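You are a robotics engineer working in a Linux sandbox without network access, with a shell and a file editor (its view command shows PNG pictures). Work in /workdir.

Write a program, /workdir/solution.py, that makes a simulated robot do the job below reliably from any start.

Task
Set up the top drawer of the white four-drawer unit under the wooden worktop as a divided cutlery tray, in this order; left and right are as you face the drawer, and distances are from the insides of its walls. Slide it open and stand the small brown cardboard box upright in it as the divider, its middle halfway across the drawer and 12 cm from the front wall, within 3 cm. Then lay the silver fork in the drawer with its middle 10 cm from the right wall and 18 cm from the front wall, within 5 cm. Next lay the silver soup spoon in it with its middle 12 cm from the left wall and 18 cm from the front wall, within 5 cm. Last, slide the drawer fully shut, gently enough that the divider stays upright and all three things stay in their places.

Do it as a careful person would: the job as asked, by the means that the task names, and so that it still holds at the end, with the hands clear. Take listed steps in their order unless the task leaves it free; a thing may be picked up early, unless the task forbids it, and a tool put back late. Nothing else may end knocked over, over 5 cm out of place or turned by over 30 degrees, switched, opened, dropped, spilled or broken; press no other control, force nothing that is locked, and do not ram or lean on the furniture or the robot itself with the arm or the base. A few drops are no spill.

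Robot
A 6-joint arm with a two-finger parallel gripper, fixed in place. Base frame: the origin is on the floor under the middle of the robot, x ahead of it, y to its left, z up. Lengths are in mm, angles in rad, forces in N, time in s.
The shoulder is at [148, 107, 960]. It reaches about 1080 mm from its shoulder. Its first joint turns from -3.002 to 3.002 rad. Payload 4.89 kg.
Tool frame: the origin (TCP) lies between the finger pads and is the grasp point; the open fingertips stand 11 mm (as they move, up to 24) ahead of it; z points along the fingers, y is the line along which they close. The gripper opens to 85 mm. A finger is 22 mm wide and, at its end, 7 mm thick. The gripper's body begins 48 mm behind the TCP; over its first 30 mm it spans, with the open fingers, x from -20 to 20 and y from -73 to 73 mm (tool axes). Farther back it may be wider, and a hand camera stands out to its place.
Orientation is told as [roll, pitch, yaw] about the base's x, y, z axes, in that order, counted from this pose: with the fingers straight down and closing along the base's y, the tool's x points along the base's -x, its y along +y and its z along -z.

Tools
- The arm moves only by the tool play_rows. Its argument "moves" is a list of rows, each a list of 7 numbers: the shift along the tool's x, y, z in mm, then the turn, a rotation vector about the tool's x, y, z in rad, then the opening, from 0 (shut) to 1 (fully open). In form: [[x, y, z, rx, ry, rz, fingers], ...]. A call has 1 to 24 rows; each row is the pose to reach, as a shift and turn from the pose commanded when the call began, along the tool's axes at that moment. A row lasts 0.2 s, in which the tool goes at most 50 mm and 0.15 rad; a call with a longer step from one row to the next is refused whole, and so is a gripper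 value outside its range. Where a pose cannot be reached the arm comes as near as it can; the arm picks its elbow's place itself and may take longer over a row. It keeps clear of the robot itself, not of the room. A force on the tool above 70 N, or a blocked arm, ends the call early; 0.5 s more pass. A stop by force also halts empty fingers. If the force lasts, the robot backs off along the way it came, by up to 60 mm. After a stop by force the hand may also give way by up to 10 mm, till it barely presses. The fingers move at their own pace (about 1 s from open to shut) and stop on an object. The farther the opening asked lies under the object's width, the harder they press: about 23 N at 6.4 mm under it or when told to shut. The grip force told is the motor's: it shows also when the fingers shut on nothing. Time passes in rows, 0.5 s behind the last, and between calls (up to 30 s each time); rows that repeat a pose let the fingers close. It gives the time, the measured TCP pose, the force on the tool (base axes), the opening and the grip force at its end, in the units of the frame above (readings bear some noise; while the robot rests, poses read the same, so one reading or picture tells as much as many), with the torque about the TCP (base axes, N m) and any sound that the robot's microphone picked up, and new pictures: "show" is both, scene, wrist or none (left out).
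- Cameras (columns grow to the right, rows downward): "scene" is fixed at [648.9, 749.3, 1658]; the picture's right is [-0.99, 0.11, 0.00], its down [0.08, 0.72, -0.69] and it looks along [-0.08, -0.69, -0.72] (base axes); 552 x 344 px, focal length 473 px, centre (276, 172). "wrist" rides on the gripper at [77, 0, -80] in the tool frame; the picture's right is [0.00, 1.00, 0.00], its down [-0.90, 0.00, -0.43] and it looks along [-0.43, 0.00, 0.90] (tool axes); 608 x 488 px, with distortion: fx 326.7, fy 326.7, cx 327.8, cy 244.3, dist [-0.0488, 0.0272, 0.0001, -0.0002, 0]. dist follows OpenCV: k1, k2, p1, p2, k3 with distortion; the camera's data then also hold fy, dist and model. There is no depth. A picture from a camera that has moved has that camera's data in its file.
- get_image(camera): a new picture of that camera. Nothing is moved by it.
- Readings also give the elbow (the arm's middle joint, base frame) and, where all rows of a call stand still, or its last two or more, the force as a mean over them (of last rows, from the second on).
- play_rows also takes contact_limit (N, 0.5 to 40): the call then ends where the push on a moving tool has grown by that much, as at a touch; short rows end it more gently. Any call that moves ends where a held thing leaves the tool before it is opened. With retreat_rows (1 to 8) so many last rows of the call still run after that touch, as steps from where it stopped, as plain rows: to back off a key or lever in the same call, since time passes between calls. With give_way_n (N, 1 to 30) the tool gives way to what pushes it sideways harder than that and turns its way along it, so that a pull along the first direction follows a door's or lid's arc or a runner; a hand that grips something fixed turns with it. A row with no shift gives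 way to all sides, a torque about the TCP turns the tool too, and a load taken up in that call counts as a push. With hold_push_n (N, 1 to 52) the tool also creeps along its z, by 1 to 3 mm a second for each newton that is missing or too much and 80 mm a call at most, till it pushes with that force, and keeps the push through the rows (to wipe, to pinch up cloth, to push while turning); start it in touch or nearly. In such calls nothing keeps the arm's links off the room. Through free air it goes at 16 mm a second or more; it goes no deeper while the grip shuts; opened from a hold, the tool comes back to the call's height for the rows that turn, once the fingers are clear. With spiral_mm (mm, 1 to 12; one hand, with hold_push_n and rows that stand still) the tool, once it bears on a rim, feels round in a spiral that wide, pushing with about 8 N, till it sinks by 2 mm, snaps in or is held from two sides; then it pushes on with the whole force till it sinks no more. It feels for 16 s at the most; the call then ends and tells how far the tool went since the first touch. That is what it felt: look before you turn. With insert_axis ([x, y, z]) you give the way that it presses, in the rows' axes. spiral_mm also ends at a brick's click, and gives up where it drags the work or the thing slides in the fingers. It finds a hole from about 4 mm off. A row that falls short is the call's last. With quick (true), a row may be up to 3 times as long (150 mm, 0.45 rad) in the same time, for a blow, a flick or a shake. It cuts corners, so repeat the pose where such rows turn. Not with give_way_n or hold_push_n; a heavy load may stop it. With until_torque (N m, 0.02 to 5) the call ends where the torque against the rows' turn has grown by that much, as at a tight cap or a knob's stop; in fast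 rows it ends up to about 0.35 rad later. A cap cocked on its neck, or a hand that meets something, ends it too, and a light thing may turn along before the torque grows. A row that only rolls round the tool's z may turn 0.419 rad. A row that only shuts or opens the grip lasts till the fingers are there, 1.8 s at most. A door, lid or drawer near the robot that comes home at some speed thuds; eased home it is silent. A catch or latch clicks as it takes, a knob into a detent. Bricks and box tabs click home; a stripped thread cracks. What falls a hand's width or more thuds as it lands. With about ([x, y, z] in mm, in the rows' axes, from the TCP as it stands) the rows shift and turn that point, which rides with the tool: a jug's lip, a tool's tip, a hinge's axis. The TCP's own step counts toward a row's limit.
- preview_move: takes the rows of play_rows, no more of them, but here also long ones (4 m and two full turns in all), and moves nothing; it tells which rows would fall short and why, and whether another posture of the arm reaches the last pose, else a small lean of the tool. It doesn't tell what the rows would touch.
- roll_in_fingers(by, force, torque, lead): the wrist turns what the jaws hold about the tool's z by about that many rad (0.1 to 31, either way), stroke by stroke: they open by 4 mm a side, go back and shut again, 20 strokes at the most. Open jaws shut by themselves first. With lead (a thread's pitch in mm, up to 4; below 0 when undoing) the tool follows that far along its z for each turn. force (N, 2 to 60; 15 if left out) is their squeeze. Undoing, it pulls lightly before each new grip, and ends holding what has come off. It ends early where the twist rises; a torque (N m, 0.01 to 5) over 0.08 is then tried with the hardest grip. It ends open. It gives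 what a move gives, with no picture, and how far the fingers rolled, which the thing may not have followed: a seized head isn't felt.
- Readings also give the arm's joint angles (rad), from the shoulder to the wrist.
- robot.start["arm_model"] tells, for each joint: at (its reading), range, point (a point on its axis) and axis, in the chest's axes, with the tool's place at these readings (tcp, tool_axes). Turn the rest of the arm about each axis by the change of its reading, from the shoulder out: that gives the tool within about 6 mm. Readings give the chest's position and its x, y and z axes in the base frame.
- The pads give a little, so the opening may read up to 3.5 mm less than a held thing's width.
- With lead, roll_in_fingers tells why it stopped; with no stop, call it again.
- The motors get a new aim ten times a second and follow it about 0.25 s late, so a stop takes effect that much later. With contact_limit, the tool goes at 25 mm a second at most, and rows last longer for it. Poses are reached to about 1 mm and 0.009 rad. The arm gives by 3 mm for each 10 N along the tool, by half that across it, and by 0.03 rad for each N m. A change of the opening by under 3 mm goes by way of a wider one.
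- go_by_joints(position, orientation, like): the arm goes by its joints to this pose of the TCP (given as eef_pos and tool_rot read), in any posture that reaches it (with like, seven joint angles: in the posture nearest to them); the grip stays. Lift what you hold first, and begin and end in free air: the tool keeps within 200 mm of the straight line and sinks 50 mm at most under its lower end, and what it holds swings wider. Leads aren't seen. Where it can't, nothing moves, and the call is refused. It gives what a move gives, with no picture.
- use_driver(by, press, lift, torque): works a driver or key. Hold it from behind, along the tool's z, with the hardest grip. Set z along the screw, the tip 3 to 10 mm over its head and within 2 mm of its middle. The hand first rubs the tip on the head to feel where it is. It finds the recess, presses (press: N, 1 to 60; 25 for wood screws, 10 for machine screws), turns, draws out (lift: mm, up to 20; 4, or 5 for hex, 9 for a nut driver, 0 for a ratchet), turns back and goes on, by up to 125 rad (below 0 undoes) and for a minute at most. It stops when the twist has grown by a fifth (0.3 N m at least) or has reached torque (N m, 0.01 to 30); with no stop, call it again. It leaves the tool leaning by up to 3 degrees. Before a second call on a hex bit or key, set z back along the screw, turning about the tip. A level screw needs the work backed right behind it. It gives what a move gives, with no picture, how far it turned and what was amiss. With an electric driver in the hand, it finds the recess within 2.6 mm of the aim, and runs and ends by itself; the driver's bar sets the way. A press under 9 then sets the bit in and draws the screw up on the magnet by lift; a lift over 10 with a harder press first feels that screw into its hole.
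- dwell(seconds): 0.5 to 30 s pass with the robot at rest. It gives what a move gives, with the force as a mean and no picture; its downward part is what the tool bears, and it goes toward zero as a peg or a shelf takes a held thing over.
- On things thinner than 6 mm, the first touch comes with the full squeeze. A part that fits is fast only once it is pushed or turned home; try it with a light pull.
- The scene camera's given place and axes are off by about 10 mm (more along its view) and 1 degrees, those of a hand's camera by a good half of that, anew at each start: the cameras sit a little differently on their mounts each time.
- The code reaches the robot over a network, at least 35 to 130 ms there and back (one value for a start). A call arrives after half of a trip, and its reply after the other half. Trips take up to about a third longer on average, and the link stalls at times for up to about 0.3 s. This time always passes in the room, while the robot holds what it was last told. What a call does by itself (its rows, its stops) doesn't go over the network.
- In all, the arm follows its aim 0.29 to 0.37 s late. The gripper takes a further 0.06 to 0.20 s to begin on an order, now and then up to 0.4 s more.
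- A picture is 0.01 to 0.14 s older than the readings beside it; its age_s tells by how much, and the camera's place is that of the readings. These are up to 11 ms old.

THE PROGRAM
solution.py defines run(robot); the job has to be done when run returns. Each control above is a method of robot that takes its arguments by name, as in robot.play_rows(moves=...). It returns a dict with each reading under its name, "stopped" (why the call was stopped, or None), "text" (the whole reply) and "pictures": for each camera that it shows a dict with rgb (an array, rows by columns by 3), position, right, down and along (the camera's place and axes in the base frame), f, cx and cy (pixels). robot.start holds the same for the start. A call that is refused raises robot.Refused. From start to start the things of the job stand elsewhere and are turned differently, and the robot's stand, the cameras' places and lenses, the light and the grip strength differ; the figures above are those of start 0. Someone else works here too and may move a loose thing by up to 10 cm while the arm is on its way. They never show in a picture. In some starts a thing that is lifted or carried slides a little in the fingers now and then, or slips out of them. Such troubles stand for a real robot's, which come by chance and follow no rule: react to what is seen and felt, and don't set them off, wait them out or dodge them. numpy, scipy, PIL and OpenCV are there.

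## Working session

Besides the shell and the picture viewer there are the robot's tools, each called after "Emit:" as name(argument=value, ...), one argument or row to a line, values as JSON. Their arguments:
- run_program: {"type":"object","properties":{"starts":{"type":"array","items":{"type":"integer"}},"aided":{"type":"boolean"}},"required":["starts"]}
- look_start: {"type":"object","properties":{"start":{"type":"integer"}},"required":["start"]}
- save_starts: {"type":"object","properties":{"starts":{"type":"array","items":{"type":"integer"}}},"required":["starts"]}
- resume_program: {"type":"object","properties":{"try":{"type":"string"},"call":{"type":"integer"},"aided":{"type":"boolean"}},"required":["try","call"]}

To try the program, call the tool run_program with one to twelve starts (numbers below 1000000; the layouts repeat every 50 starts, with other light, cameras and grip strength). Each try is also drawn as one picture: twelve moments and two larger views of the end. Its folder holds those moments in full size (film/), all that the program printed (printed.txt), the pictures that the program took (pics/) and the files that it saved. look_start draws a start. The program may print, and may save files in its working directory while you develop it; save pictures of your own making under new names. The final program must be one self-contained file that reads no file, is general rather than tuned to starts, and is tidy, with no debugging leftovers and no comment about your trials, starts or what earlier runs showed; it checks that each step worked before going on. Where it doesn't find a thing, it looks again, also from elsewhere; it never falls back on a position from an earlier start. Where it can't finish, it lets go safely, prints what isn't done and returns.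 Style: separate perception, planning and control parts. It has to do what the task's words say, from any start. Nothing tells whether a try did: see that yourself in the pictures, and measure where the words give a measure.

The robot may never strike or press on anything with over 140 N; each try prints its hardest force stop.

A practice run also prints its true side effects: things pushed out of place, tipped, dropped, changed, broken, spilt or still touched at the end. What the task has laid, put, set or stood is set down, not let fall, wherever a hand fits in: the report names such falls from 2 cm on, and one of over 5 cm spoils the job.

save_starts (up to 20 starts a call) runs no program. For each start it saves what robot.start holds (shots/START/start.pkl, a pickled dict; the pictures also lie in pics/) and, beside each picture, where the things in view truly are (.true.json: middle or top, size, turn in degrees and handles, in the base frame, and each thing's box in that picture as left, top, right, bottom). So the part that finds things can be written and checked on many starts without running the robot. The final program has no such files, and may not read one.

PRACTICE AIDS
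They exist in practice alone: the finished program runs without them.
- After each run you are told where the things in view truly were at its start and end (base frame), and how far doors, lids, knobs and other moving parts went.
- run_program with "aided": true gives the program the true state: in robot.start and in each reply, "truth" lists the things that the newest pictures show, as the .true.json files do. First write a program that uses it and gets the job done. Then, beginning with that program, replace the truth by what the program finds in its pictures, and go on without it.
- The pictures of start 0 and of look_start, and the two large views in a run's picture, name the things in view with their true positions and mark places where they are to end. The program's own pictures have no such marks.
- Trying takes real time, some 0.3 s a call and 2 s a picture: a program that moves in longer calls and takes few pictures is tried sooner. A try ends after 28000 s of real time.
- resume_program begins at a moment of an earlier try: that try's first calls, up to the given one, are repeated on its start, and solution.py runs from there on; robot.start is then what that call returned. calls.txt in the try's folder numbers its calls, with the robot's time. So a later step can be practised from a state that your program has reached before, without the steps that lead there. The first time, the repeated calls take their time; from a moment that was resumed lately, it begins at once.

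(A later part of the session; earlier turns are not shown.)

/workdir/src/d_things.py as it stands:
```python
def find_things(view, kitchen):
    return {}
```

```bash
cd /workdir; cut -c1-230 runs/010_start12/log.txt | grep -v SEEN | sed 's/put_away>move>//; s/stopped in row/STOP/; s/the force on the tool/F/' | head -175
```

```text
1 1.5 find_furniture 1  pos [267.0, 378.1, 1137.0] F [-0.4, 0.0, 0.1] w 85.0 ff 0.1  
2 shot 0 scene find_furniture [('stock', [558.0, 798.0, 946.0], -45, 0), ('fork', [607.0, 897.0, 921.0], -30, 0), ('soup ', [658.0, 642.0, 919.0], -129, 0)]
FRAME error [24.6, -39.8, 0.0] 1.17 mount [0.0, 0.0, 0.0] [0.0, 0.0, 0.0]
3 6.4 find_furniture>survey>look_at>travel 14  pos [17.7, -169.9, 1117.9] F [0.3, -1.5, 0.3] w 85.0 ff 0.1  
4 shot 1 wrist find_furniture>survey>look_at [('stock', [81.5, -33.3, 946.0], -91, 0), ('fork', [186.9, -0.1, 921.0], -76, 0), ('soup ', [38.2, -213.5, 919.0], -175, 0)]
5 11.4 find_furniture>survey>look_at>travel 20  pos [25.6, 86.0, 1138.7] F [-0.4, -0.4, -0.8] w 85.0 ff 0.1  
6 shot 2 wrist find_furniture>survey>look_at [('stock', [81.5, -33.3, 946.0], -91, 0), ('fork', [186.9, -0.1, 921.0], -76, 0), ('soup ', [38.2, -213.5, 919.0], -175, 0)]
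7 17.1 find_furniture>survey>look_at>travel 24  pos [-6.2, -22.7, 1115.8] F [-0.7, -0.3, 0.1] w 85.0 ff 0.0  
8 shot 3 wrist find_furniture>survey>look_at [('stock', [81.5, -33.3, 946.0], -91, 0), ('fork', [186.9, -0.1, 921.0], -76, 0), ('soup ', [38.2, -213.5, 919.0], -175, 0)]
9 20.2 find_furniture>survey>look_at>travel 10  pos [51.2, -94.9, 1122.8] F [-0.3, 0.0, -0.9] w 85.0 ff 0.1  
10 shot 4 wrist find_furniture>survey>look_at [('stock', [81.5, -33.3, 946.0], -91, 0), ('fork', [186.9, -0.1, 921.0], -76, 0), ('soup ', [38.2, -213.5, 919.0], -175, 0)]
11 26.7 find_furniture>survey>look_at>travel 24  pos [23.2, 31.7, 1111.4] F [-0.1, -0.5, 0.4] w 85.0 ff 0.1  
12 27.8 find_furniture>survey>look_at>travel 2  pos [21.1, 41.0, 1123.7] F [0.5, -0.6, 0.6] w 85.0 ff 0.1  
13 shot 5 wrist find_furniture>survey>look_at [('stock', [81.5, -33.3, 946.0], -91, 0), ('fork', [186.9, -0.1, 921.0], -76, 0), ('soup ', [38.2, -213.5, 919.0], -175, 0)]
FRAME error [1.0, 3.6, 0.0] -0.08 mount [0.1, -1.0, 2.8] [-0.46, -0.22, -0.26]
14 31.9 open_drawer>look_at>travel 11  pos [-120.5, -16.7, 898.5] F [-0.2, 0.1, -0.4] w 85.0 ff 0.1  
15 shot 6 wrist open_drawer>look_at [('stock', [105.9, -74.8, 946.0], -90, 0), ('fork', [210.5, -39.3, 921.0], -75, 0), ('soup ', [66.6, -255.9, 919.0], -174, 0)]
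16 37.1 open_drawer>slide_drawer>travel 20  pos [-56.1, 0.6, 814.5] F [0.7, 0.7, 0.1] w 44.3 ff 0.0  
17 shot 7 wrist open_drawer>slide_drawer>stroke [('stock', [105.9, -74.8, 946.0], -90, 0), ('fork', [210.5, -39.3, 921.0], -75, 0), ('soup ', [66.6, -255.9, 919.0], -174, 0)]
18 40.2 open_drawer>slide_drawer>stroke 12 3.0 pos [0.0, -1.0, 795.9] F [-0.6, 0.1, 0.5] w 44.3 ff 0.1  
19 41.9 open_drawer>slide_drawer>stroke 1  pos [-0.2, -0.9, 795.6] F [-1.2, -1.2, -0.5] w 11.4 ff 37.3  
20 47.3 open_drawer>slide_drawer>stroke 24  pos [-284.7, -1.4, 795.4] F [3.2, -2.0, -4.0] w 11.4 ff 37.8  
21 49.4 open_drawer>slide_drawer>stroke 7  pos [-372.4, -1.7, 795.5] F [1.4, -4.2, -6.7] w 11.4 ff 37.6  
22 51.2 open_drawer>slide_drawer 1  pos [-372.4, -1.8, 795.5] F [-0.1, -0.4, -0.7] w 43.9 ff 0.1  
23 52.9 open_drawer>slide_drawer 5  pos [-428.9, 1.1, 817.8] F [0.1, -0.3, -0.7] w 43.9 ff 0.0  
24 58.8 open_drawer>look_at>travel 24  pos [-209.4, 1.7, 1170.5] F [-0.6, -0.1, -1.1] w 85.2 ff 0.1  
25 59.8 open_drawer>look_at>travel 2  pos [-220.0, -0.5, 1102.8] F [0.1, -0.6, -0.1] w 85.2 ff 0.0  
26 shot 8 wrist open_drawer>look_at [('stock', [105.9, -74.8, 946.0], -90, 0), ('fork', [210.5, -39.3, 921.0], -75, 0), ('soup ', [66.6, -255.9, 919.0], -174, 0)]
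27 65.5 come_over>come_over>travel 24  pos [-19.5, -23.0, 1107.4] F [0.6, 0.5, -0.1] w 72.0 ff 0.1  
28 70.0 come_over>come_over>travel 19  pos [88.3, -74.9, 1064.9] F [0.2, 0.1, 0.1] w 72.0 ff 0.1  
29 shot 9 wrist come_over>come_over [('stock', [105.9, -74.8, 946.0], -90, 0), ('fork', [210.5, -39.3, 921.0], -75, 0), ('soup ', [66.6, -255.9, 919.0], -174, 0)]
  PLAN box lean20 roll20 skew0 w72 pick [105.9, -74.8, 965.0] place [-184.6, 0.0, 815.0] goal [-184.6, 0.0, 796.0]
30 74.9 take 21 3.0 pos [105.9, -73.7, 965.0] F [0.8, 0.1, -0.1] w 72.0 ff 0.0  
31 shot 10 wrist take [('stock', [105.9, -74.8, 946.0], -90, 0), ('fork', [210.5, -39.3, 921.0], -75, 0), ('soup ', [66.6, -255.9, 919.0], -174, 0)]
32 77.0 take 1  pos [105.8, -73.8, 964.4] F [-0.3, 0.3, -0.4] w 23.7 ff 37.8  
33 78.7 take 5  pos [98.1, -74.7, 1010.4] F [0.6, -0.2, -0.8] w 23.7 ff 37.7  
34 shot 11 wrist take [('stock', [103.8, -75.5, 994.0], -90, 21), ('fork', [210.5, -39.3, 921.0], -75, 0), ('soup ', [66.6, -255.9, 919.0], -174, 0)]
35 82.4 carry>travel 15  pos [-184.9, 0.2, 1009.9] F [0.2, -0.1, -1.5] w 23.7 ff 37.4  
36 shot 12 wrist carry [('stock', [-184.1, -0.3, 993.0], 0, 0), ('fork', [210.5, -39.3, 921.0], -75, 0), ('soup ', [66.6, -255.9, 919.0], -174, 0)]
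37 87.9 set_down 24 3.0 pos [-184.6, -0.5, 889.7] F [-0.1, -0.4, -2.0] w 23.7 ff 37.3  
38 91.2 set_down 13 3.0 pos [-185.1, 0.1, 826.1] F [0.3, 0.1, -1.3] w 23.7 ff 37.7  
39 93.5 set_down 12 2.5 pos [-184.2, -0.1, 813.5] F [0.6, -0.5, 0.2] w 23.7 ff 37.4 STOP 9: F changed by as much as was asked; the commanded pose now lies on the ro 
40 shot 13 wrist set_down [('stock', [-183.4, 0.4, 796.0], 0, 1), ('fork', [210.5, -39.3, 921.0], -75, 0), ('soup ', [66.6, -255.9, 919.0], -174, 0)]
41 94.8 set_down 1  pos [-184.2, -0.1, 813.5] F [0.2, -0.4, -0.3] w 48.5 ff 0.0  
42 96.9 set_down 7  pos [-185.1, -0.3, 914.6] F [-0.2, -1.1, 0.2] w 48.5 ff 0.1  
43 98.8 put_away>search>look_at>travel 4  pos [-153.2, 1.7, 991.3] F [-0.2, 0.4, 1.2] w 85.0 ff 0.0  
44 shot 14 wrist put_away>search>look_at [('stock', [-183.4, 0.4, 795.0], 0, 0), ('fork', [210.5, -39.3, 921.0], -75, 0), ('soup ', [66.6, -255.9, 919.0], -174, 0)]
45 105.0 come_over>come_over>travel 24  pos [122.8, -16.5, 1004.0] F [-0.5, 0.2, -0.2] w 85.0 ff 0.1  
46 106.7 come_over>come_over>travel 5  pos [156.1, -24.8, 1034.0] F [0.6, 0.6, -0.5] w 85.0 ff 0.1  
47 shot 15 wrist come_over>come_over [('stock', [-183.4, 0.4, 795.0], 0, 0), ('fork', [210.5, -39.3, 921.0], -75, 0), ('soup ', [66.6, -255.9, 919.0], -174, 0)]
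  PLAN fork lean49 roll0 skew60 w85 pick [199.9, -36.5, 934.0] place [120.5, -125.5, 934.0] goal [130.0, -120.0, 921.0]
48 111.6 take 21 3.0 pos [197.0, -36.2, 941.7] F [-0.7, -0.0, -0.2] w 85.0 ff 0.0  
49 114.5 take 12 2.5 pos [199.2, -36.4, 925.6] F [-0.3, 0.8, 0.3] w 85.0 ff 0.2 STOP 12: F changed by as much as was asked; the commanded pose now lies on the r 
50 115.4 take 1  pos [200.6, -36.6, 933.9] F [0.2, 0.5, 0.6] w 85.0 ff 0.0  
51 shot 16 wrist take [('stock', [-183.4, 0.4, 795.0], 0, 0), ('fork', [210.5, -39.3, 921.0], -75, 0), ('soup ', [66.6, -255.9, 919.0], -174, 0)]
52 117.7 take 1  pos [200.1, -36.9, 934.7] F [0.4, 0.4, 2.8] w 7.7 ff 37.4  
53 119.3 take 5  pos [179.9, -30.7, 979.8] F [0.5, 0.1, -0.9] w 7.7 ff 37.9  
54 shot 17 wrist take [('stock', [-183.4, 0.4, 795.0], 0, 0), ('fork', [192.1, -33.7, 966.0], -15, 0), ('soup ', [66.6, -255.9, 919.0], -174, 0)]
55 122.1 carry>travel 24  pos [181.9, -41.3, 1067.3] F [0.1, 0.4, -0.4] w 0.0 ff 30.6 STOP 10: the held thing left the tool; the commanded pose is now the measured one 
56 123.5 put_away>let_go 1  pos [181.9, -41.0, 1067.3] F [-0.1, 0.2, 0.1] w 23.9 ff 0.2  
57 125.5 put_away>search>look_at>travel 6  pos [88.0, -184.9, 1177.0] F [-0.2, -0.8, 0.0] w 85.4 ff 0.1  
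58 shot 18 wrist put_away>search>look_at [('stock', [-183.4, 0.4, 795.0], 0, 0), ('fork', [140.5, -41.5, 921.0], -41, 0), ('soup ', [66.6, -255.9, 919.0], -174, 0)]
59 131.3 come_over>come_over>travel 24  pos [105.9, -42.1, 1056.6] F [0.4, -0.7, -0.4] w 48.4 ff 0.1  
60 132.7 come_over>come_over>travel 4  pos [100.9, -16.1, 1036.6] F [-0.2, -0.1, -0.2] w 48.4 ff 0.1  
61 shot 19 wrist come_over>come_over [('stock', [-183.4, 0.4, 795.0], 0, 0), ('fork', [140.5, -41.5, 921.0], -41, 0), ('soup ', [66.6, -255.9, 919.0], -174, 0)]
  PLAN fork lean30 roll0 skew12 w49 pick [125.1, -29.2, 936.3] place [-144.4, -124.0, 786.3] goal [-124.6, -124.0, 771.0]
62 137.4 take 20 3.0 pos [123.2, -28.3, 944.7] F [0.1, 0.1, 0.2] w 48.4 ff 0.2  
63 139.1 take 9 2.5 pos [124.4, -28.9, 937.3] F [0.2, 0.2, -0.8] w 48.4 ff 0.1 STOP 6: F changed by as much as was asked; the commanded pose now lies on the ro 
64 140.0 take 1  pos [125.7, -28.5, 940.2] F [-0.2, 0.6, -0.3] w 48.4 ff 0.1  
65 shot 20 wrist take [('stock', [-183.4, 0.4, 795.0], 0, 0), ('fork', [204.9, -64.8, 921.0], -41, 0), ('soup ', [66.6, -255.9, 919.0], -174, 0)]
66 141.5 take 1  pos [125.3, -28.4, 941.2] F [-0.4, -1.3, -0.5] w 0.0 ff 30.3  
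67 142.7 put_away>let_go 1  pos [125.4, -28.5, 940.2] F [-0.8, 0.5, -0.4] w 23.9 ff 0.1  
68 144.4 put_away>let_go 5  pos [111.3, -20.4, 1000.9] F [-0.2, 0.1, 0.1] w 23.9 ff 0.1  
69 149.5 put_away>search>look_at>travel 21  pos [107.6, -58.1, 1114.2] F [0.6, -0.2, 0.3] w 85.2 ff 0.1  
70 shot 21 wrist put_away>search>look_at [('stock', [-183.4, 0.4, 795.0], 0, 0), ('fork', [204.9, -64.8, 921.0], -41, 0), ('soup ', [66.6, -255.9, 919.0], -174, 0)]
71 156.2 come_over>come_over>travel 24  pos [141.6, -55.7, 1071.3] F [0.1, -0.1, 0.5] w 57.4 ff 0.0  
72 161.6 come_over>come_over>travel 24  pos [156.8, -50.8, 1037.9] F [0.4, 0.2, 0.3] w 57.4 ff 0.0  
73 162.8 come_over>come_over>travel 3  pos [158.1, -50.1, 1035.0] F [-0.6, -0.0, -1.1] w 57.4 ff 0.0  
74 shot 22 wrist come_over>come_over [('stock', [-183.4, 0.4, 795.0], 0, 0), ('fork', [204.9, -64.8, 921.0], -41, 0), ('soup ', [66.6, -255.9, 919.0], -174, 0)]
  PLAN fork lean44 roll0 skew24 w57 pick [196.5, -62.2, 934.9] place [122.4, -124.4, 934.9] goal [130.0, -120.0, 921.0]
75 167.6 take 20 3.0 pos [193.6, -61.7, 942.8] F [0.1, 0.0, -0.1] w 57.4 ff 0.1  
76 169.7 take 9 2.5 pos [195.0, -61.3, 931.6] F [0.1, -0.1, 0.1] w 57.4 ff 0.3 STOP 8: F changed by as much as was asked; the commanded pose now lies on the ro 
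77 170.5 take 1  pos [196.7, -62.5, 936.1] F [-1.1, 0.6, 0.8] w 57.4 ff 0.3  
78 shot 23 wrist take [('stock', [-183.4, 0.4, 795.0], 0, 0), ('fork', [204.9, -64.8, 921.0], -41, 0), ('soup ', [66.6, -255.9, 919.0], -174, 0)]
79 172.4 take 1  pos [196.7, -62.4, 936.3] F [0.4, -0.2, -0.8] w 7.2 ff 37.7  
80 174.1 take 5  pos [180.0, -57.5, 979.4] F [0.4, -0.3, -0.6] w 7.2 ff 37.8  
81 shot 24 wrist take [('stock', [-183.4, 0.4, 795.0], 0, 0), ('fork', [187.2, -59.9, 964.0], -17, 0), ('soup ', [66.6, -255.9, 919.0], -174, 0)]
82 179.9 carry>travel 24  pos [116.0, -101.5, 1061.2] F [0.9, -0.4, -1.0] w 7.2 ff 37.6  
83 185.4 carry>travel 24  pos [78.5, -132.3, 1063.4] F [0.1, 0.2, -0.5] w 7.2 ff 37.8  
84 188.9 carry>travel 14  pos [104.9, -132.9, 980.9] F [-0.3, -0.0, -0.2] w 7.2 ff 37.9  
85 shot 25 wrist carry [('stock', [-183.4, 0.4, 795.0], 0, 0), ('fork', [112.3, -129.3, 965.0], 30, 0), ('soup ', [66.6, -255.9, 919.0], -174, 0)]
86 191.2 set_down 8 3.0 pos [119.1, -126.7, 944.6] F [-0.1, -0.2, -1.2] w 7.2 ff 37.6  
87 193.1 set_down 12 2.5 pos [120.9, -126.1, 936.3] F [-0.1, -0.0, -0.2] w 7.2 ff 37.4 STOP 7: F changed by as much as was asked; the commanded pose now lies on the ro 
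88 shot 26 wrist set_down [('stock', [-183.4, 0.4, 795.0], 0, 0), ('fork', [127.9, -122.2, 921.0], 30, 0), ('soup ', [66.6, -255.9, 919.0], -174, 0)]
89 194.5 set_down 1  pos [120.8, -126.0, 936.3] F [0.4, -0.5, -0.5] w 33.0 ff 0.1  
90 196.7 set_down 8  pos [87.0, -145.4, 1034.5] F [-0.3, -0.3, 0.5] w 33.0 ff 0.0  
91 198.2 put_away>search>look_at>travel 3  pos [97.1, -136.9, 1114.2] F [-0.1, -0.0, -0.3] w 84.8 ff 0.1  
92 shot 27 wrist put_away>search>look_at [('stock', [-183.4, 0.4, 795.0], 0, 0), ('fork', [127.9, -122.2, 921.0], 30, 0), ('soup ', [66.6, -255.9, 919.0], -174, 0)]
93 199.6 come_over>come_over>travel 3  pos [111.2, -132.4, 1036.3] F [0.6, -0.1, -0.7] w 43.5 ff 0.0  
94 shot 28 wrist come_over>come_over [('stock', [-183.4, 0.4, 795.0], 0, 0), ('fork', [127.9, -122.2, 921.0], 30, 0), ('soup ', [66.6, -255.9, 919.0], -174, 0)]
  PLAN fork lean20 roll0 skew0 w43 pick [126.5, -123.0, 936.3] place [-123.1, -124.0, 786.3] goal [-124.6, -124.0, 771.0]
95 204.1 take 19 3.0 pos [124.7, -122.2, 946.4] F [0.4, 0.6, 0.1] w 43.5 ff 0.0  
96 206.3 take 10 2.5 pos [126.0, -122.1, 934.6] F [-0.4, -0.1, 1.1] w 43.5 ff 0.3 STOP 8: F changed by as much as was asked; the commanded pose now lies on the ro 
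97 207.1 take 1  pos [126.1, -123.4, 937.6] F [0.0, 0.0, -0.1] w 43.5 ff 0.1  
98 shot 29 wrist take [('stock', [-183.4, 0.4, 795.0], 0, 0), ('fork', [127.9, -122.2, 921.0], 30, 0), ('soup ', [66.6, -255.9, 919.0], -174, 0)]
99 208.8 take 1  pos [126.2, -123.4, 937.5] F [-0.3, -0.7, -0.1] w 7.3 ff 37.3  
100 210.5 take 5  pos [120.8, -126.1, 981.5] F [0.6, -0.1, -1.7] w 7.3 ff 37.5  
101 shot 30 wrist take [('stock', [-183.4, 0.4, 795.0], 0, 0), ('fork', [122.2, -125.0, 965.0], 30, 0), ('soup ', [66.6, -255.9, 919.0], -174, 0)]
102 216.0 carry>travel 24  pos [-70.0, -124.1, 1016.8] F [0.8, 1.1, -0.1] w 7.3 ff 37.4  
103 217.5 carry>travel 4  pos [-89.2, -123.0, 980.7] F [-0.5, 0.2, 0.6] w 7.3 ff 37.4  
104 shot 31 wrist carry [('stock', [-183.4, 0.4, 795.0], 0, 0), ('fork', [-91.3, -122.5, 964.0], -180, 1), ('soup ', [66.6, -255.9, 919.0], -174, 0)]
105 220.6 set_down 24 3.0 pos [-98.0, -124.1, 932.6] F [-0.8, -0.1, -0.7] w 7.3 ff 37.5 STOP 12: F changed by as much as was asked; the commanded pose now lies on the r 
106 226.0 set_down 24 7 pos [-103.9, -124.6, 886.8] F [0.1, 0.6, 0.2] w 7.3 ff 37.5  
107 231.4 set_down 24 7 pos [-114.4, -124.3, 838.5] F [-0.4, 0.4, -0.6] w 7.3 ff 37.7  
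108 236.9 set_down 24 7 pos [-120.1, -122.7, 792.6] F [1.8, -0.3, 2.2] w 7.3 ff 37.9  
109 238.6 set_down 9 7 pos [-120.4, -124.4, 786.7] F [0.5, -0.2, 1.2] w 7.3 ff 37.9 STOP 6: F changed by as much as was asked; the commanded pose now lies on the ro 
110 shot 32 wrist set_down [('stock', [-183.4, 0.4, 795.0], 0, 0), ('fork', [-122.4, -123.9, 770.0], -180, 0), ('soup ', [66.6, -255.9, 919.0], -174, 0)]
111 240.1 set_down 1  pos [-120.5, -124.4, 786.8] F [0.4, 0.1, 0.2] w 33.0 ff 0.0  
112 242.2 set_down 7  pos [-105.9, -124.9, 886.5] F [0.4, 0.1, -0.6] w 33.0 ff 0.2  
113 244.2 put_away>search>look_at>travel 3  pos [-92.8, -125.0, 966.9] F [0.4, -0.3, 0.9] w 85.2 ff 0.0  
114 shot 33 wrist put_away>search>look_at [('stock', [-183.4, 0.4, 795.0], 0, 0), ('fork', [-122.4, -123.9, 770.0], -180, 0), ('soup ', [66.6, -255.9, 919.0], -174, 0)]
115 246.5 come_over>come_over>travel 7  pos [56.7, -255.5, 1033.8] F [0.8, -0.1, 0.3] w 43.1 ff 0.0  
116 shot 34 wrist come_over>come_over [('stock', [-183.4, 0.4, 795.0], 0, 0), ('fork', [-122.4, -123.9, 770.0], -180, 0), ('soup ', [66.6, -255.9, 919.0], -174, 0)]
  PLAN spoon lean10 roll0 skew0 w43 pick [66.1, -255.9, 935.5] place [-124.2, 104.0, 785.5] goal [-124.6, 104.0, 769.0]
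117 251.0 take 19 3.0 pos [67.5, -256.0, 944.2] F [0.2, -0.2, 0.0] w 43.1 ff 0.1  
118 253.2 take 9 2.5 pos [65.8, -255.9, 933.7] F [0.3, -0.1, 0.6] w 43.1 ff 0.0 STOP 8: F changed by as much as was asked; the commanded pose now lies on the ro 
119 254.0 take 1  pos [65.9, -255.0, 936.9] F [-0.1, -0.1, -0.5] w 43.1 ff 0.0  
120 shot 35 wrist take [('stock', [-183.4, 0.4, 795.0], 0, 0), ('fork', [-122.4, -123.9, 770.0], -180, 0), ('soup ', [66.6, -255.9, 919.0], -174, 0)]
121 255.7 take 1  pos [66.1, -255.5, 936.8] F [-0.8, -0.2, -0.6] w 7.6 ff 37.8  
122 257.4 take 5  pos [62.2, -256.7, 980.6] F [-0.1, 0.5, -0.9] w 7.6 ff 37.7  
123 shot 36 wrist take [('stock', [-183.4, 0.4, 795.0], 0, 0), ('fork', [-122.4, -123.9, 770.0], -180, 0), ('soup ', [62.3, -257.3, 963.0], -174, 0)]
124 259.9 carry>travel 24  pos [33.8, -140.6, 980.9] F [-0.9, 1.1, 0.4] w 0.3 ff 30.6 STOP 10: the held thing left the tool; the commanded pose is now the measured one 
125 261.2 put_away>let_go 1  pos [34.3, -142.4, 981.4] F [-0.1, -0.8, -0.5] w 24.1 ff 0.1  
126 262.8 put_away>let_go 5  pos [31.2, -143.4, 1040.5] F [-0.1, 0.1, 0.3] w 24.1 ff 0.2  
127 266.9 put_away>search>look_at>travel 16  pos [88.4, -186.5, 1178.0] F [0.0, -0.3, -0.8] w 85.2 ff 0.0  
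128 shot 37 wrist put_away>search>look_at [('stock', [-183.4, 0.4, 795.0], 0, 0), ('fork', [-122.4, -123.9, 770.0], -180, 0), ('soup ', [63.6, -189.4, 919.0], -145, 13)]
129 272.5 come_over>come_over>travel 24  pos [77.3, -190.6, 1101.2] F [0.0, -0.3, 0.6] w 43.3 ff 0.1  
130 277.7 come_over>come_over>travel 23  pos [55.1, -194.9, 1035.6] F [-0.4, -0.2, 0.6] w 43.3 ff 0.0  
131 shot 38 wrist come_over>come_over [('stock', [-183.4, 0.4, 795.0], 0, 0), ('fork', [-122.4, -123.9, 770.0], -180, 0), ('soup ', [63.6, -189.4, 919.0], -145, 13)]
  PLAN spoon lean10 roll0 skew0 w43 pick [63.3, -189.7, 935.5] place [-124.2, 104.0, 785.5] goal [-124.6, 104.0, 769.0]
132 282.3 take 19 3.0 pos [62.7, -189.6, 943.2] F [-0.1, -0.1, 0.3] w 43.3 ff 0.1  
133 284.2 take 8 2.5 pos [64.1, -190.6, 933.6] F [-0.8, 0.6, 0.4] w 43.3 ff 0.1 STOP 7: F changed by as much as was asked; the commanded pose now lies on the ro 
134 285.1 take 1  pos [62.4, -188.9, 936.6] F [-0.6, -0.1, -0.3] w 43.3 ff 0.0  
135 shot 39 wrist take [('stock', [-183.4, 0.4, 795.0], 0, 0), ('fork', [-122.4, -123.9, 770.0], -180, 0), ('soup ', [63.6, -189.4, 919.0], -145, 13)]
136 286.8 take 1  pos [62.4, -188.9, 936.6] F [-0.1, 0.3, -0.3] w 7.6 ff 38.0  
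137 288.4 take 5  pos [60.0, -192.0, 980.0] F [0.1, 0.6, -0.1] w 7.6 ff 37.3  
138 shot 40 wrist take [('stock', [-183.4, 0.4, 795.0], 0, 0), ('fork', [-122.4, -123.9, 770.0], -180, 0), ('soup ', [60.1, -191.6, 963.0], -146, 7)]
139 294.0 carry>travel 24  pos [-106.7, 104.7, 981.4] F [-0.4, -0.3, -1.7] w 7.6 ff 37.9  
140 shot 41 wrist carry [('stock', [-183.4, 0.4, 795.0], 0, 0), ('fork', [-122.4, -123.9, 770.0], -180, 0), ('soup ', [-107.9, 104.5, 964.0], -1, 7)]
141 299.5 set_down 24 3.0 pos [-116.9, 103.4, 864.4] F [0.0, -1.0, -0.7] w 7.6 ff 37.3  
142 302.9 set_down 14 3.0 pos [-122.6, 104.7, 795.1] F [0.6, 0.1, -0.5] w 7.6 ff 38.0  
143 304.9 set_down 11 2.5 pos [-123.8, 104.4, 786.2] F [0.4, 0.1, -0.4] w 7.6 ff 37.7 STOP 7: F changed by as much as was asked; the commanded pose now lies on the ro 
144 shot 42 wrist set_down [('stock', [-183.4, 0.4, 795.0], 0, 0), ('fork', [-122.4, -123.9, 770.0], -180, 0), ('soup ', [-124.2, 103.7, 769.0], -1, 7)]
145 306.2 set_down 1  pos [-123.8, 104.4, 786.3] F [-0.7, -0.3, -0.6] w 33.6 ff 0.0  
146 308.2 set_down 7  pos [-116.0, 104.4, 885.8] F [0.4, 0.1, -0.4] w 33.6 ff 0.1  
147 310.4 put_away>search>look_at>travel 6  pos [-97.9, 86.9, 964.8] F [0.4, -0.6, 0.7] w 85.2 ff 0.2  
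148 shot 43 wrist put_away>search>look_at [('stock', [-183.4, 0.4, 795.0], 0, 0), ('fork', [-122.4, -123.9, 770.0], -180, 0), ('soup ', [-124.2, 105.2, 769.0], -1, 13)]
149 312.4 check_tray>search>look_at>travel 5  pos [-148.5, 3.4, 990.2] F [0.0, -0.1, -0.6] w 85.2 ff 0.0  
150 shot 44 wrist check_tray>search>look_at [('stock', [-183.4, 0.4, 795.0], 0, 0), ('fork', [-122.4, -123.9, 770.0], -180, 0), ('soup ', [-124.2, 105.2, 769.0], -1, 13)]
151 314.3 check_tray>search>look_at>travel 5  pos [-89.1, -122.1, 965.6] F [0.3, -0.4, 0.6] w 85.2 ff 0.1  
152 shot 45 wrist check_tray>search>look_at [('stock', [-183.4, 0.4, 795.0], 0, 0), ('fork', [-122.4, -123.9, 770.0], -180, 0), ('soup ', [-124.2, 105.2, 769.0], -1, 13)]
153 317.5 check_tray>search>look_at>travel 7  pos [-96.7, 88.7, 963.9] F [0.3, 0.6, 0.3] w 85.2 ff 0.0  
154 shot 46 wrist check_tray>search>look_at [('stock', [-183.4, 0.4, 795.0], 0, 0), ('fork', [-122.4, -123.9, 770.0], -180, 0), ('soup ', [-124.2, 105.2, 769.0], -1, 13)]
155 324.7 shut_drawer>slide_drawer>travel 24  pos [-395.4, 24.1, 1068.9] F [0.4, 1.2, -0.6] w 44.3 ff 0.0  
156 327.1 shut_drawer>slide_drawer>travel 9  pos [-428.3, -1.0, 818.5] F [0.7, 0.0, 0.3] w 44.3 ff 0.1  
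157 shot 47 wrist shut_drawer>slide_drawer>stroke [('stock', [-183.4, 0.4, 795.0], 0, 0), ('fork', [-122.4, -123.9, 770.0], -180, 0), ('soup ', [-124.2, 105.2, 769.0], -1, 13)]
158 330.4 shut_drawer>slide_drawer>stroke 13 3.0 pos [-372.9, 1.2, 794.1] F [-0.6, -0.0, 0.0] w 44.3 ff 0.1  
159 332.1 shut_drawer>slide_drawer>stroke 1  pos [-371.7, 1.6, 795.3] F [2.2, -0.2, 4.7] w 11.2 ff 37.8  
160 337.5 shut_drawer>slide_drawer>stroke 24  pos [-90.4, 2.0, 795.1] F [-2.5, -0.9, 5.2] w 11.2 ff 37.3  
161 339.4 shut_drawer>slide_drawer>stroke 6  pos [-21.4, 2.1, 795.1] F [-2.5, 1.3, 2.9] w 11.2 ff 37.6  
162 342.6 shut_drawer>slide_drawer>stroke 17 9 pos [0.3, 2.0, 795.2] F [-0.6, -1.8, 1.3] w 11.2 ff 37.9 STOP 14: F changed by as much as was asked; the commanded pose now lies on the r ['heard: click'
163 344.1 shut_drawer>slide_drawer 1  pos [0.6, 1.3, 794.8] F [0.1, 0.0, 0.2] w 44.5 ff 0.2  
164 345.9 shut_drawer>slide_drawer 6  pos [-54.9, 1.3, 815.0] F [-0.8, -0.0, 0.3] w 44.5 ff 0.1  
cpu 14
```

View /workdir/runs/010_start12/film.png

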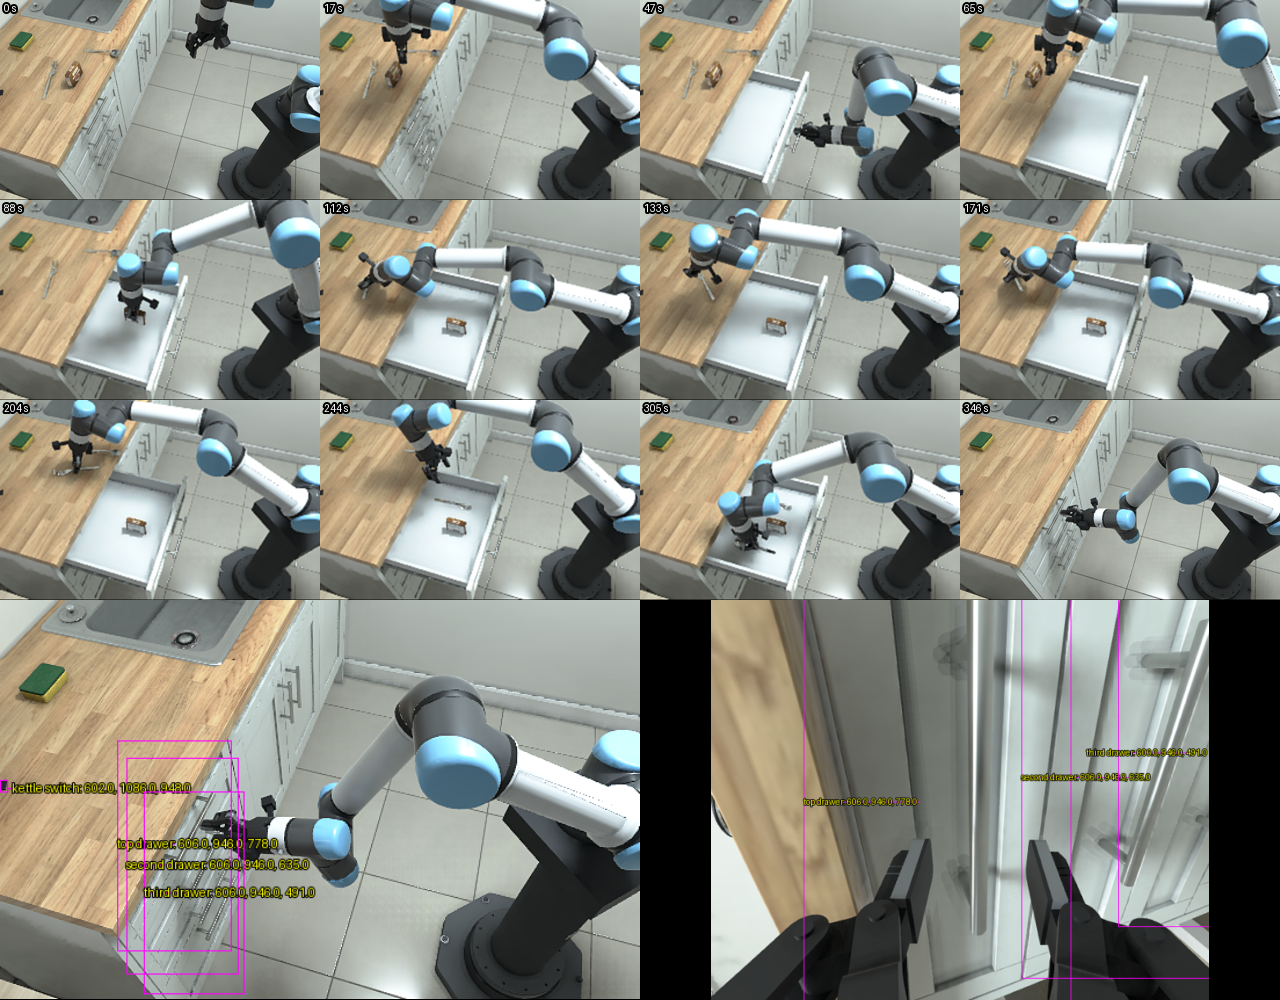

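```bash
cd /workdir; cat > dev/lg.sh <<'E'
#!/bin/bash
# lg.sh dir from to
awk -v a=$2 -v b=$3 '$1+0>0{n=$1+0} n>=a&&n<=b' /workdir/runs/$1/log.txt | sed -E "s/put_away>move>//; s/stopped in row/STOP/; s/the force on the tool.*commanded pose now lies on the r[a-z ]*/F/; s/come_over>come_over/come_over/; s/(shut|open)_drawer>slide_drawer/\1/; s/find_furniture>//; s/[][(),']//g; s/; the commanded pose is now the measured one//" | cut -c1-200
E
chmod +x dev/lg.sh; dev/lg.sh 010_start7 1 32 | grep -v "SEEN\|shot"; dev/lg.sh 010_start7 60 125 | grep -v SEEN | sed -E 's/stock -1[0-9.]+ [-0-9.]+ 79[0-9.]+ -?[0-9]+ 0//; s/fork -1[0-9.]+ [-0-9.]+ 770.0 -?[0-9]+ 0//'
```

```text
1 1.0 find_furniture 1  pos 350.3 -331.8 1119.8 F -0.4 1.0 -0.3 w 85.2 ff 0.1  
FRAME error 3.2 -23.3 0.0 1.45 mount 0.0 0.0 0.0 0.0 0.0 0.0
3 6.3 survey>look_at>travel 16  pos 57.3 -187.0 1135.3 F -0.3 0.7 0.5 w 85.2 ff 0.1  
5 9.7 survey>look_at>travel 11  pos 91.2 58.2 1146.5 F -0.3 0.4 0.3 w 85.2 ff 0.1  
7 13.9 survey>look_at>travel 15  pos 42.5 -39.6 1137.3 F -0.4 1.0 0.2 w 85.2 ff 0.0  
9 18.3 survey>look_at>travel 16  pos 124.8 -49.6 1131.2 F 0.7 -0.0 0.2 w 85.2 ff 0.1  
FRAME error 1.4 27.6 0.0 0.08 mount 3.1 0.9 0.2 0.81 0.49 0.08
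11 24.3 open_drawer>look_at>travel 20  pos -118.7 0.5 900.5 F -0.2 -0.1 0.0 w 85.2 ff 0.0  
13 29.5 open>travel 18  pos -48.7 29.2 815.3 F 0.7 -0.2 0.5 w 43.6 ff 0.1  
15 32.8 open>stroke 12 3.0 pos 0.1 0.5 795.5 F 0.1 -0.2 0.0 w 43.6 ff 0.0  
16 34.4 open>stroke 1  pos -0.0 0.4 795.2 F -0.1 -0.3 -0.1 w 11.5 ff 25.9  
17 38.8 open>stroke 18  pos -215.1 0.8 795.5 F 3.0 5.4 0.4 w 11.5 ff 25.4  
18 40.7 open 1  pos -215.6 0.9 795.5 F -0.1 1.3 0.3 w 44.4 ff 0.0  
19 42.5 open 5  pos -265.0 29.0 814.0 F 0.2 -0.8 0.4 w 44.4 ff 0.1  
20 48.5 open>travel 22  pos -168.0 1.3 921.6 F 0.6 -0.0 1.0 w 50.2 ff 0.0  
22 51.8 open>stroke 12 3.0 pos -167.2 -0.2 861.8 F 1.0 -0.7 0.2 w 50.2 ff 0.0  
23 53.4 open>stroke 1  pos -167.9 -0.0 861.9 F -3.1 0.7 0.3 w 17.9 ff 25.6  
24 56.8 open>stroke 13  pos -320.6 -0.1 861.8 F 3.8 2.8 0.7 w 17.9 ff 25.7  
25 58.6 open 1  pos -320.8 -0.1 861.8 F 0.0 0.1 -1.0 w 49.7 ff 0.0  
26 60.6 open 6  pos -322.6 -0.6 921.3 F 0.3 0.6 -0.4 w 49.7 ff 0.2  
27 63.8 open_drawer>look_at>travel 11  pos -212.8 17.7 1103.8 F 0.3 -0.0 -1.0 w 85.2 ff 0.0  
29 69.8 come_over>travel 24  pos -16.6 -111.4 1108.5 F -0.5 0.3 -0.9 w 58.3 ff 0.1  
30 73.6 come_over>travel 15  pos 59.0 -226.5 1064.8 F 0.2 -0.0 0.6 w 58.3 ff 0.1  
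  PLAN box lean0 roll0 skew0 w58 pick 58.2 -226.7 965.0 place -180.3 0.0 815.0 goal -180.3 0.0 796.0
32 78.4 take 20 3.0 pos 58.5 -226.9 965.3 F 0.2 -0.6 0.0 w 58.3 ff 0.0  
60 137.3 set_down 24 3.0 pos -135.5 -123.9 864.8 F 0.0 0.1 -0.7 w 7.4 ff 26.1  
61 140.9 set_down 14 3.0 pos -122.9 -124.2 795.4 F -0.4 -0.1 0.1 w 7.4 ff 25.8  
62 142.9 set_down 11 2.5 pos -122.9 -124.4 786.9 F 0.9 0.3 1.0 w 7.4 ff 26.1 STOP 7: F
63 shot 19 wrist set_down   soup  318.1 -299.0 919.0 -5 0
64 144.6 set_down 1  pos -122.8 -124.4 786.9 F 0.0 1.0 0.6 w 33.3 ff 0.0  
65 146.8 set_down 7  pos -139.6 -124.7 886.4 F 0.0 0.5 -0.1 w 33.3 ff 0.1  
66 148.5 put_away>search>look_at>travel 3  pos -153.4 -120.0 965.5 F 0.2 0.3 0.8 w 85.3 ff 0.0  
67 shot 20 wrist put_away>search>look_at   soup  318.1 -299.0 919.0 -5 0
68 154.3 come_over>travel 24  pos 243.8 -287.1 1046.1 F -0.2 -0.3 0.0 w 43.0 ff 0.0  
69 156.0 come_over>travel 4  pos 271.6 -294.8 1036.1 F 0.7 -0.5 0.5 w 43.0 ff 0.0  
70 shot 21 wrist come_over   soup  318.1 -299.0 919.0 -5 0
  PLAN spoon lean30 roll0 skew0 w43 pick 298.5 -297.3 936.3 place -140.0 104.0 786.3 goal -120.3 104.0 769.0
71 161.0 take 20 3.0 pos 296.2 -296.8 944.5 F 0.4 0.9 0.6 w 43.0 ff 0.1  
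72 163.3 take 9 2.5 pos 297.4 -297.5 934.6 F 0.6 -0.2 0.9 w 43.0 ff 0.1 STOP 9: F
73 164.3 take 1  pos 298.2 -297.1 937.9 F 0.6 -0.1 0.0 w 43.0 ff 0.1  
74 shot 22 wrist take   soup  320.2 -227.0 919.0 9 17
75 166.0 take 1  pos 298.2 -297.1 937.9 F -0.5 -0.4 -0.4 w 0.2 ff 19.7  
76 167.4 put_away>let_go 1  pos 298.2 -297.1 937.9 F 0.4 0.1 0.0 w 24.2 ff 0.0  
77 169.1 put_away>let_go 5  pos 282.3 -295.3 997.1 F 0.4 -0.5 0.2 w 24.2 ff 0.0  
78 175.1 put_away>search>look_at>travel 24  pos 265.2 -267.1 1089.4 F -0.3 -0.6 -0.8 w 84.8 ff 0.1  
79 176.7 put_away>search>look_at>travel 4  pos 261.8 -261.4 1104.8 F 0.7 -0.2 0.0 w 84.8 ff 0.2  
80 shot 23 wrist put_away>search>look_at   soup  320.2 -227.0 919.0 9 17
81 182.4 come_over>travel 24  pos 273.3 -238.3 1046.7 F -0.3 -0.6 0.6 w 43.6 ff 0.0  
82 184.2 come_over>travel 5  pos 273.6 -234.2 1036.3 F 0.0 0.6 -0.3 w 43.6 ff 0.1  
83 shot 24 wrist come_over   soup  320.2 -227.0 919.0 9 17
  PLAN spoon lean30 roll0 skew0 w43 pick 300.7 -230.1 936.3 place -140.0 104.0 786.3 goal -120.3 104.0 769.0
84 189.1 take 20 3.0 pos 298.6 -230.8 944.9 F 0.1 -1.0 0.6 w 43.6 ff 0.0  
85 191.3 take 9 2.5 pos 300.4 -230.1 934.4 F 0.7 -0.6 1.2 w 43.6 ff 0.1 STOP 8: F
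86 192.3 take 1  pos 300.1 -230.3 937.6 F 0.6 1.0 0.2 w 43.6 ff 0.1  
87 shot 25 wrist take   soup  320.2 -227.0 919.0 9 17
88 194.2 take 1  pos 300.1 -230.3 937.5 F 0.8 0.5 -0.2 w 8.3 ff 25.9  
89 195.9 take 5  pos 288.3 -232.2 980.6 F 0.6 0.3 0.1 w 8.3 ff 25.5  
90 shot 26 wrist take   soup  307.2 -228.0 962.0 11 13
91 201.7 carry>travel 24  pos -89.7 85.0 1005.0 F -0.9 -0.2 0.0 w 8.3 ff 25.8  
92 203.4 carry>travel 5  pos -191.6 104.2 981.0 F -0.5 0.4 -1.6 w 8.3 ff 25.7  
93 shot 27 wrist carry   soup  -172.3 104.7 963.0 2 13
94 209.1 set_down 24 3.0 pos -162.1 104.3 867.5 F -0.2 0.2 -0.1 w 8.3 ff 26.1  
95 212.9 set_down 15 3.0 pos -142.9 104.3 796.4 F -0.0 -0.1 0.5 w 8.3 ff 25.1  
96 215.0 set_down 12 2.5 pos -140.8 104.3 787.1 F -0.2 1.3 0.4 w 8.3 ff 26.0 STOP 8: F
97 shot 28 wrist set_down   soup  -121.3 105.6 769.0 2 13
98 216.9 set_down 1  pos -140.8 104.3 787.1 F 0.7 -0.6 0.3 w 32.7 ff 0.0  
99 219.1 set_down 7  pos -167.8 104.2 886.4 F -0.5 -0.1 0.0 w 32.7 ff 0.0  
100 221.9 put_away>search>look_at>travel 9  pos -88.5 105.5 963.4 F -0.2 -0.3 -1.4 w 84.9 ff 0.0  
101 shot 29 wrist put_away>search>look_at   soup  -121.3 104.6 769.0 2 17
102 223.9 check_tray>search>look_at>travel 4  pos -142.9 -1.0 991.6 F -0.8 -0.2 -0.2 w 84.9 ff 0.1  
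103 shot 30 wrist check_tray>search>look_at   soup  -121.3 104.6 769.0 2 17
104 226.2 check_tray>search>look_at>travel 5  pos -90.7 -139.0 965.0 F -0.6 0.2 0.5 w 84.9 ff 0.1  
105 shot 31 wrist check_tray>search>look_at   soup  -121.3 104.6 769.0 2 17
106 229.0 check_tray>search>look_at>travel 8  pos -88.4 108.0 964.2 F -0.4 -0.2 0.6 w 84.9 ff 0.1  
107 shot 32 wrist check_tray>search>look_at   soup  -121.3 104.6 769.0 2 17
108 233.4 shut>travel 15  pos -319.9 0.2 919.5 F 0.4 0.3 0.2 w 49.9 ff 0.0  
109 shot 33 wrist shut>stroke   soup  -121.3 104.6 769.0 2 17
110 236.7 shut>stroke 12 3.0 pos -320.4 0.5 862.5 F 0.0 0.2 -0.7 w 49.9 ff 0.0  
111 238.5 shut>stroke 1  pos -320.6 0.5 862.4 F -1.0 0.3 1.0 w 18.0 ff 25.7  
112 243.5 shut>stroke 21  pos -77.0 0.1 862.4 F -4.5 -2.0 1.5 w 18.0 ff 25.6  
113 245.3 shut 1  pos -77.0 0.0 862.4 F 0.5 0.3 0.2 w 50.3 ff 0.1  
114 247.1 shut 5  pos -75.6 1.1 922.8 F -0.0 -0.5 0.1 w 50.3 ff 0.1  
115 251.7 shut>travel 16  pos -176.7 -1.2 824.0 F -0.2 1.0 -0.2 w 44.3 ff 0.2  
116 shot 34 wrist shut>stroke stock 62.6 0.3 795.0 0 0 fork 121.4 -124.8 770.0 0 0 soup  121.7 104.2 769.0 2 17
117 255.1 shut>stroke 12 3.0 pos -124.7 0.9 795.9 F -0.0 -0.2 0.1 w 44.3 ff 0.1  
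118 256.6 shut>stroke 1  pos -124.8 0.8 795.6 F -0.8 -0.5 0.1 w 11.3 ff 25.5  
119 259.2 shut>stroke 9  pos -20.9 0.7 795.7 F -4.3 -1.0 0.2 w 11.3 ff 25.8  
120 262.5 shut>stroke 17 9 pos -1.2 0.6 795.7 F -1.7 -0.1 0.1 w 11.3 ff 26.5 STOP 14: Fheard: click
121 264.1 shut 1  pos -1.5 1.6 795.7 F 0.5 -1.0 0.3 w 44.0 ff 0.2  
122 266.1 shut 6  pos -53.5 1.7 824.5 F 1.0 -0.1 -0.4 w 44.0 ff 0.0  
cpu 11
```

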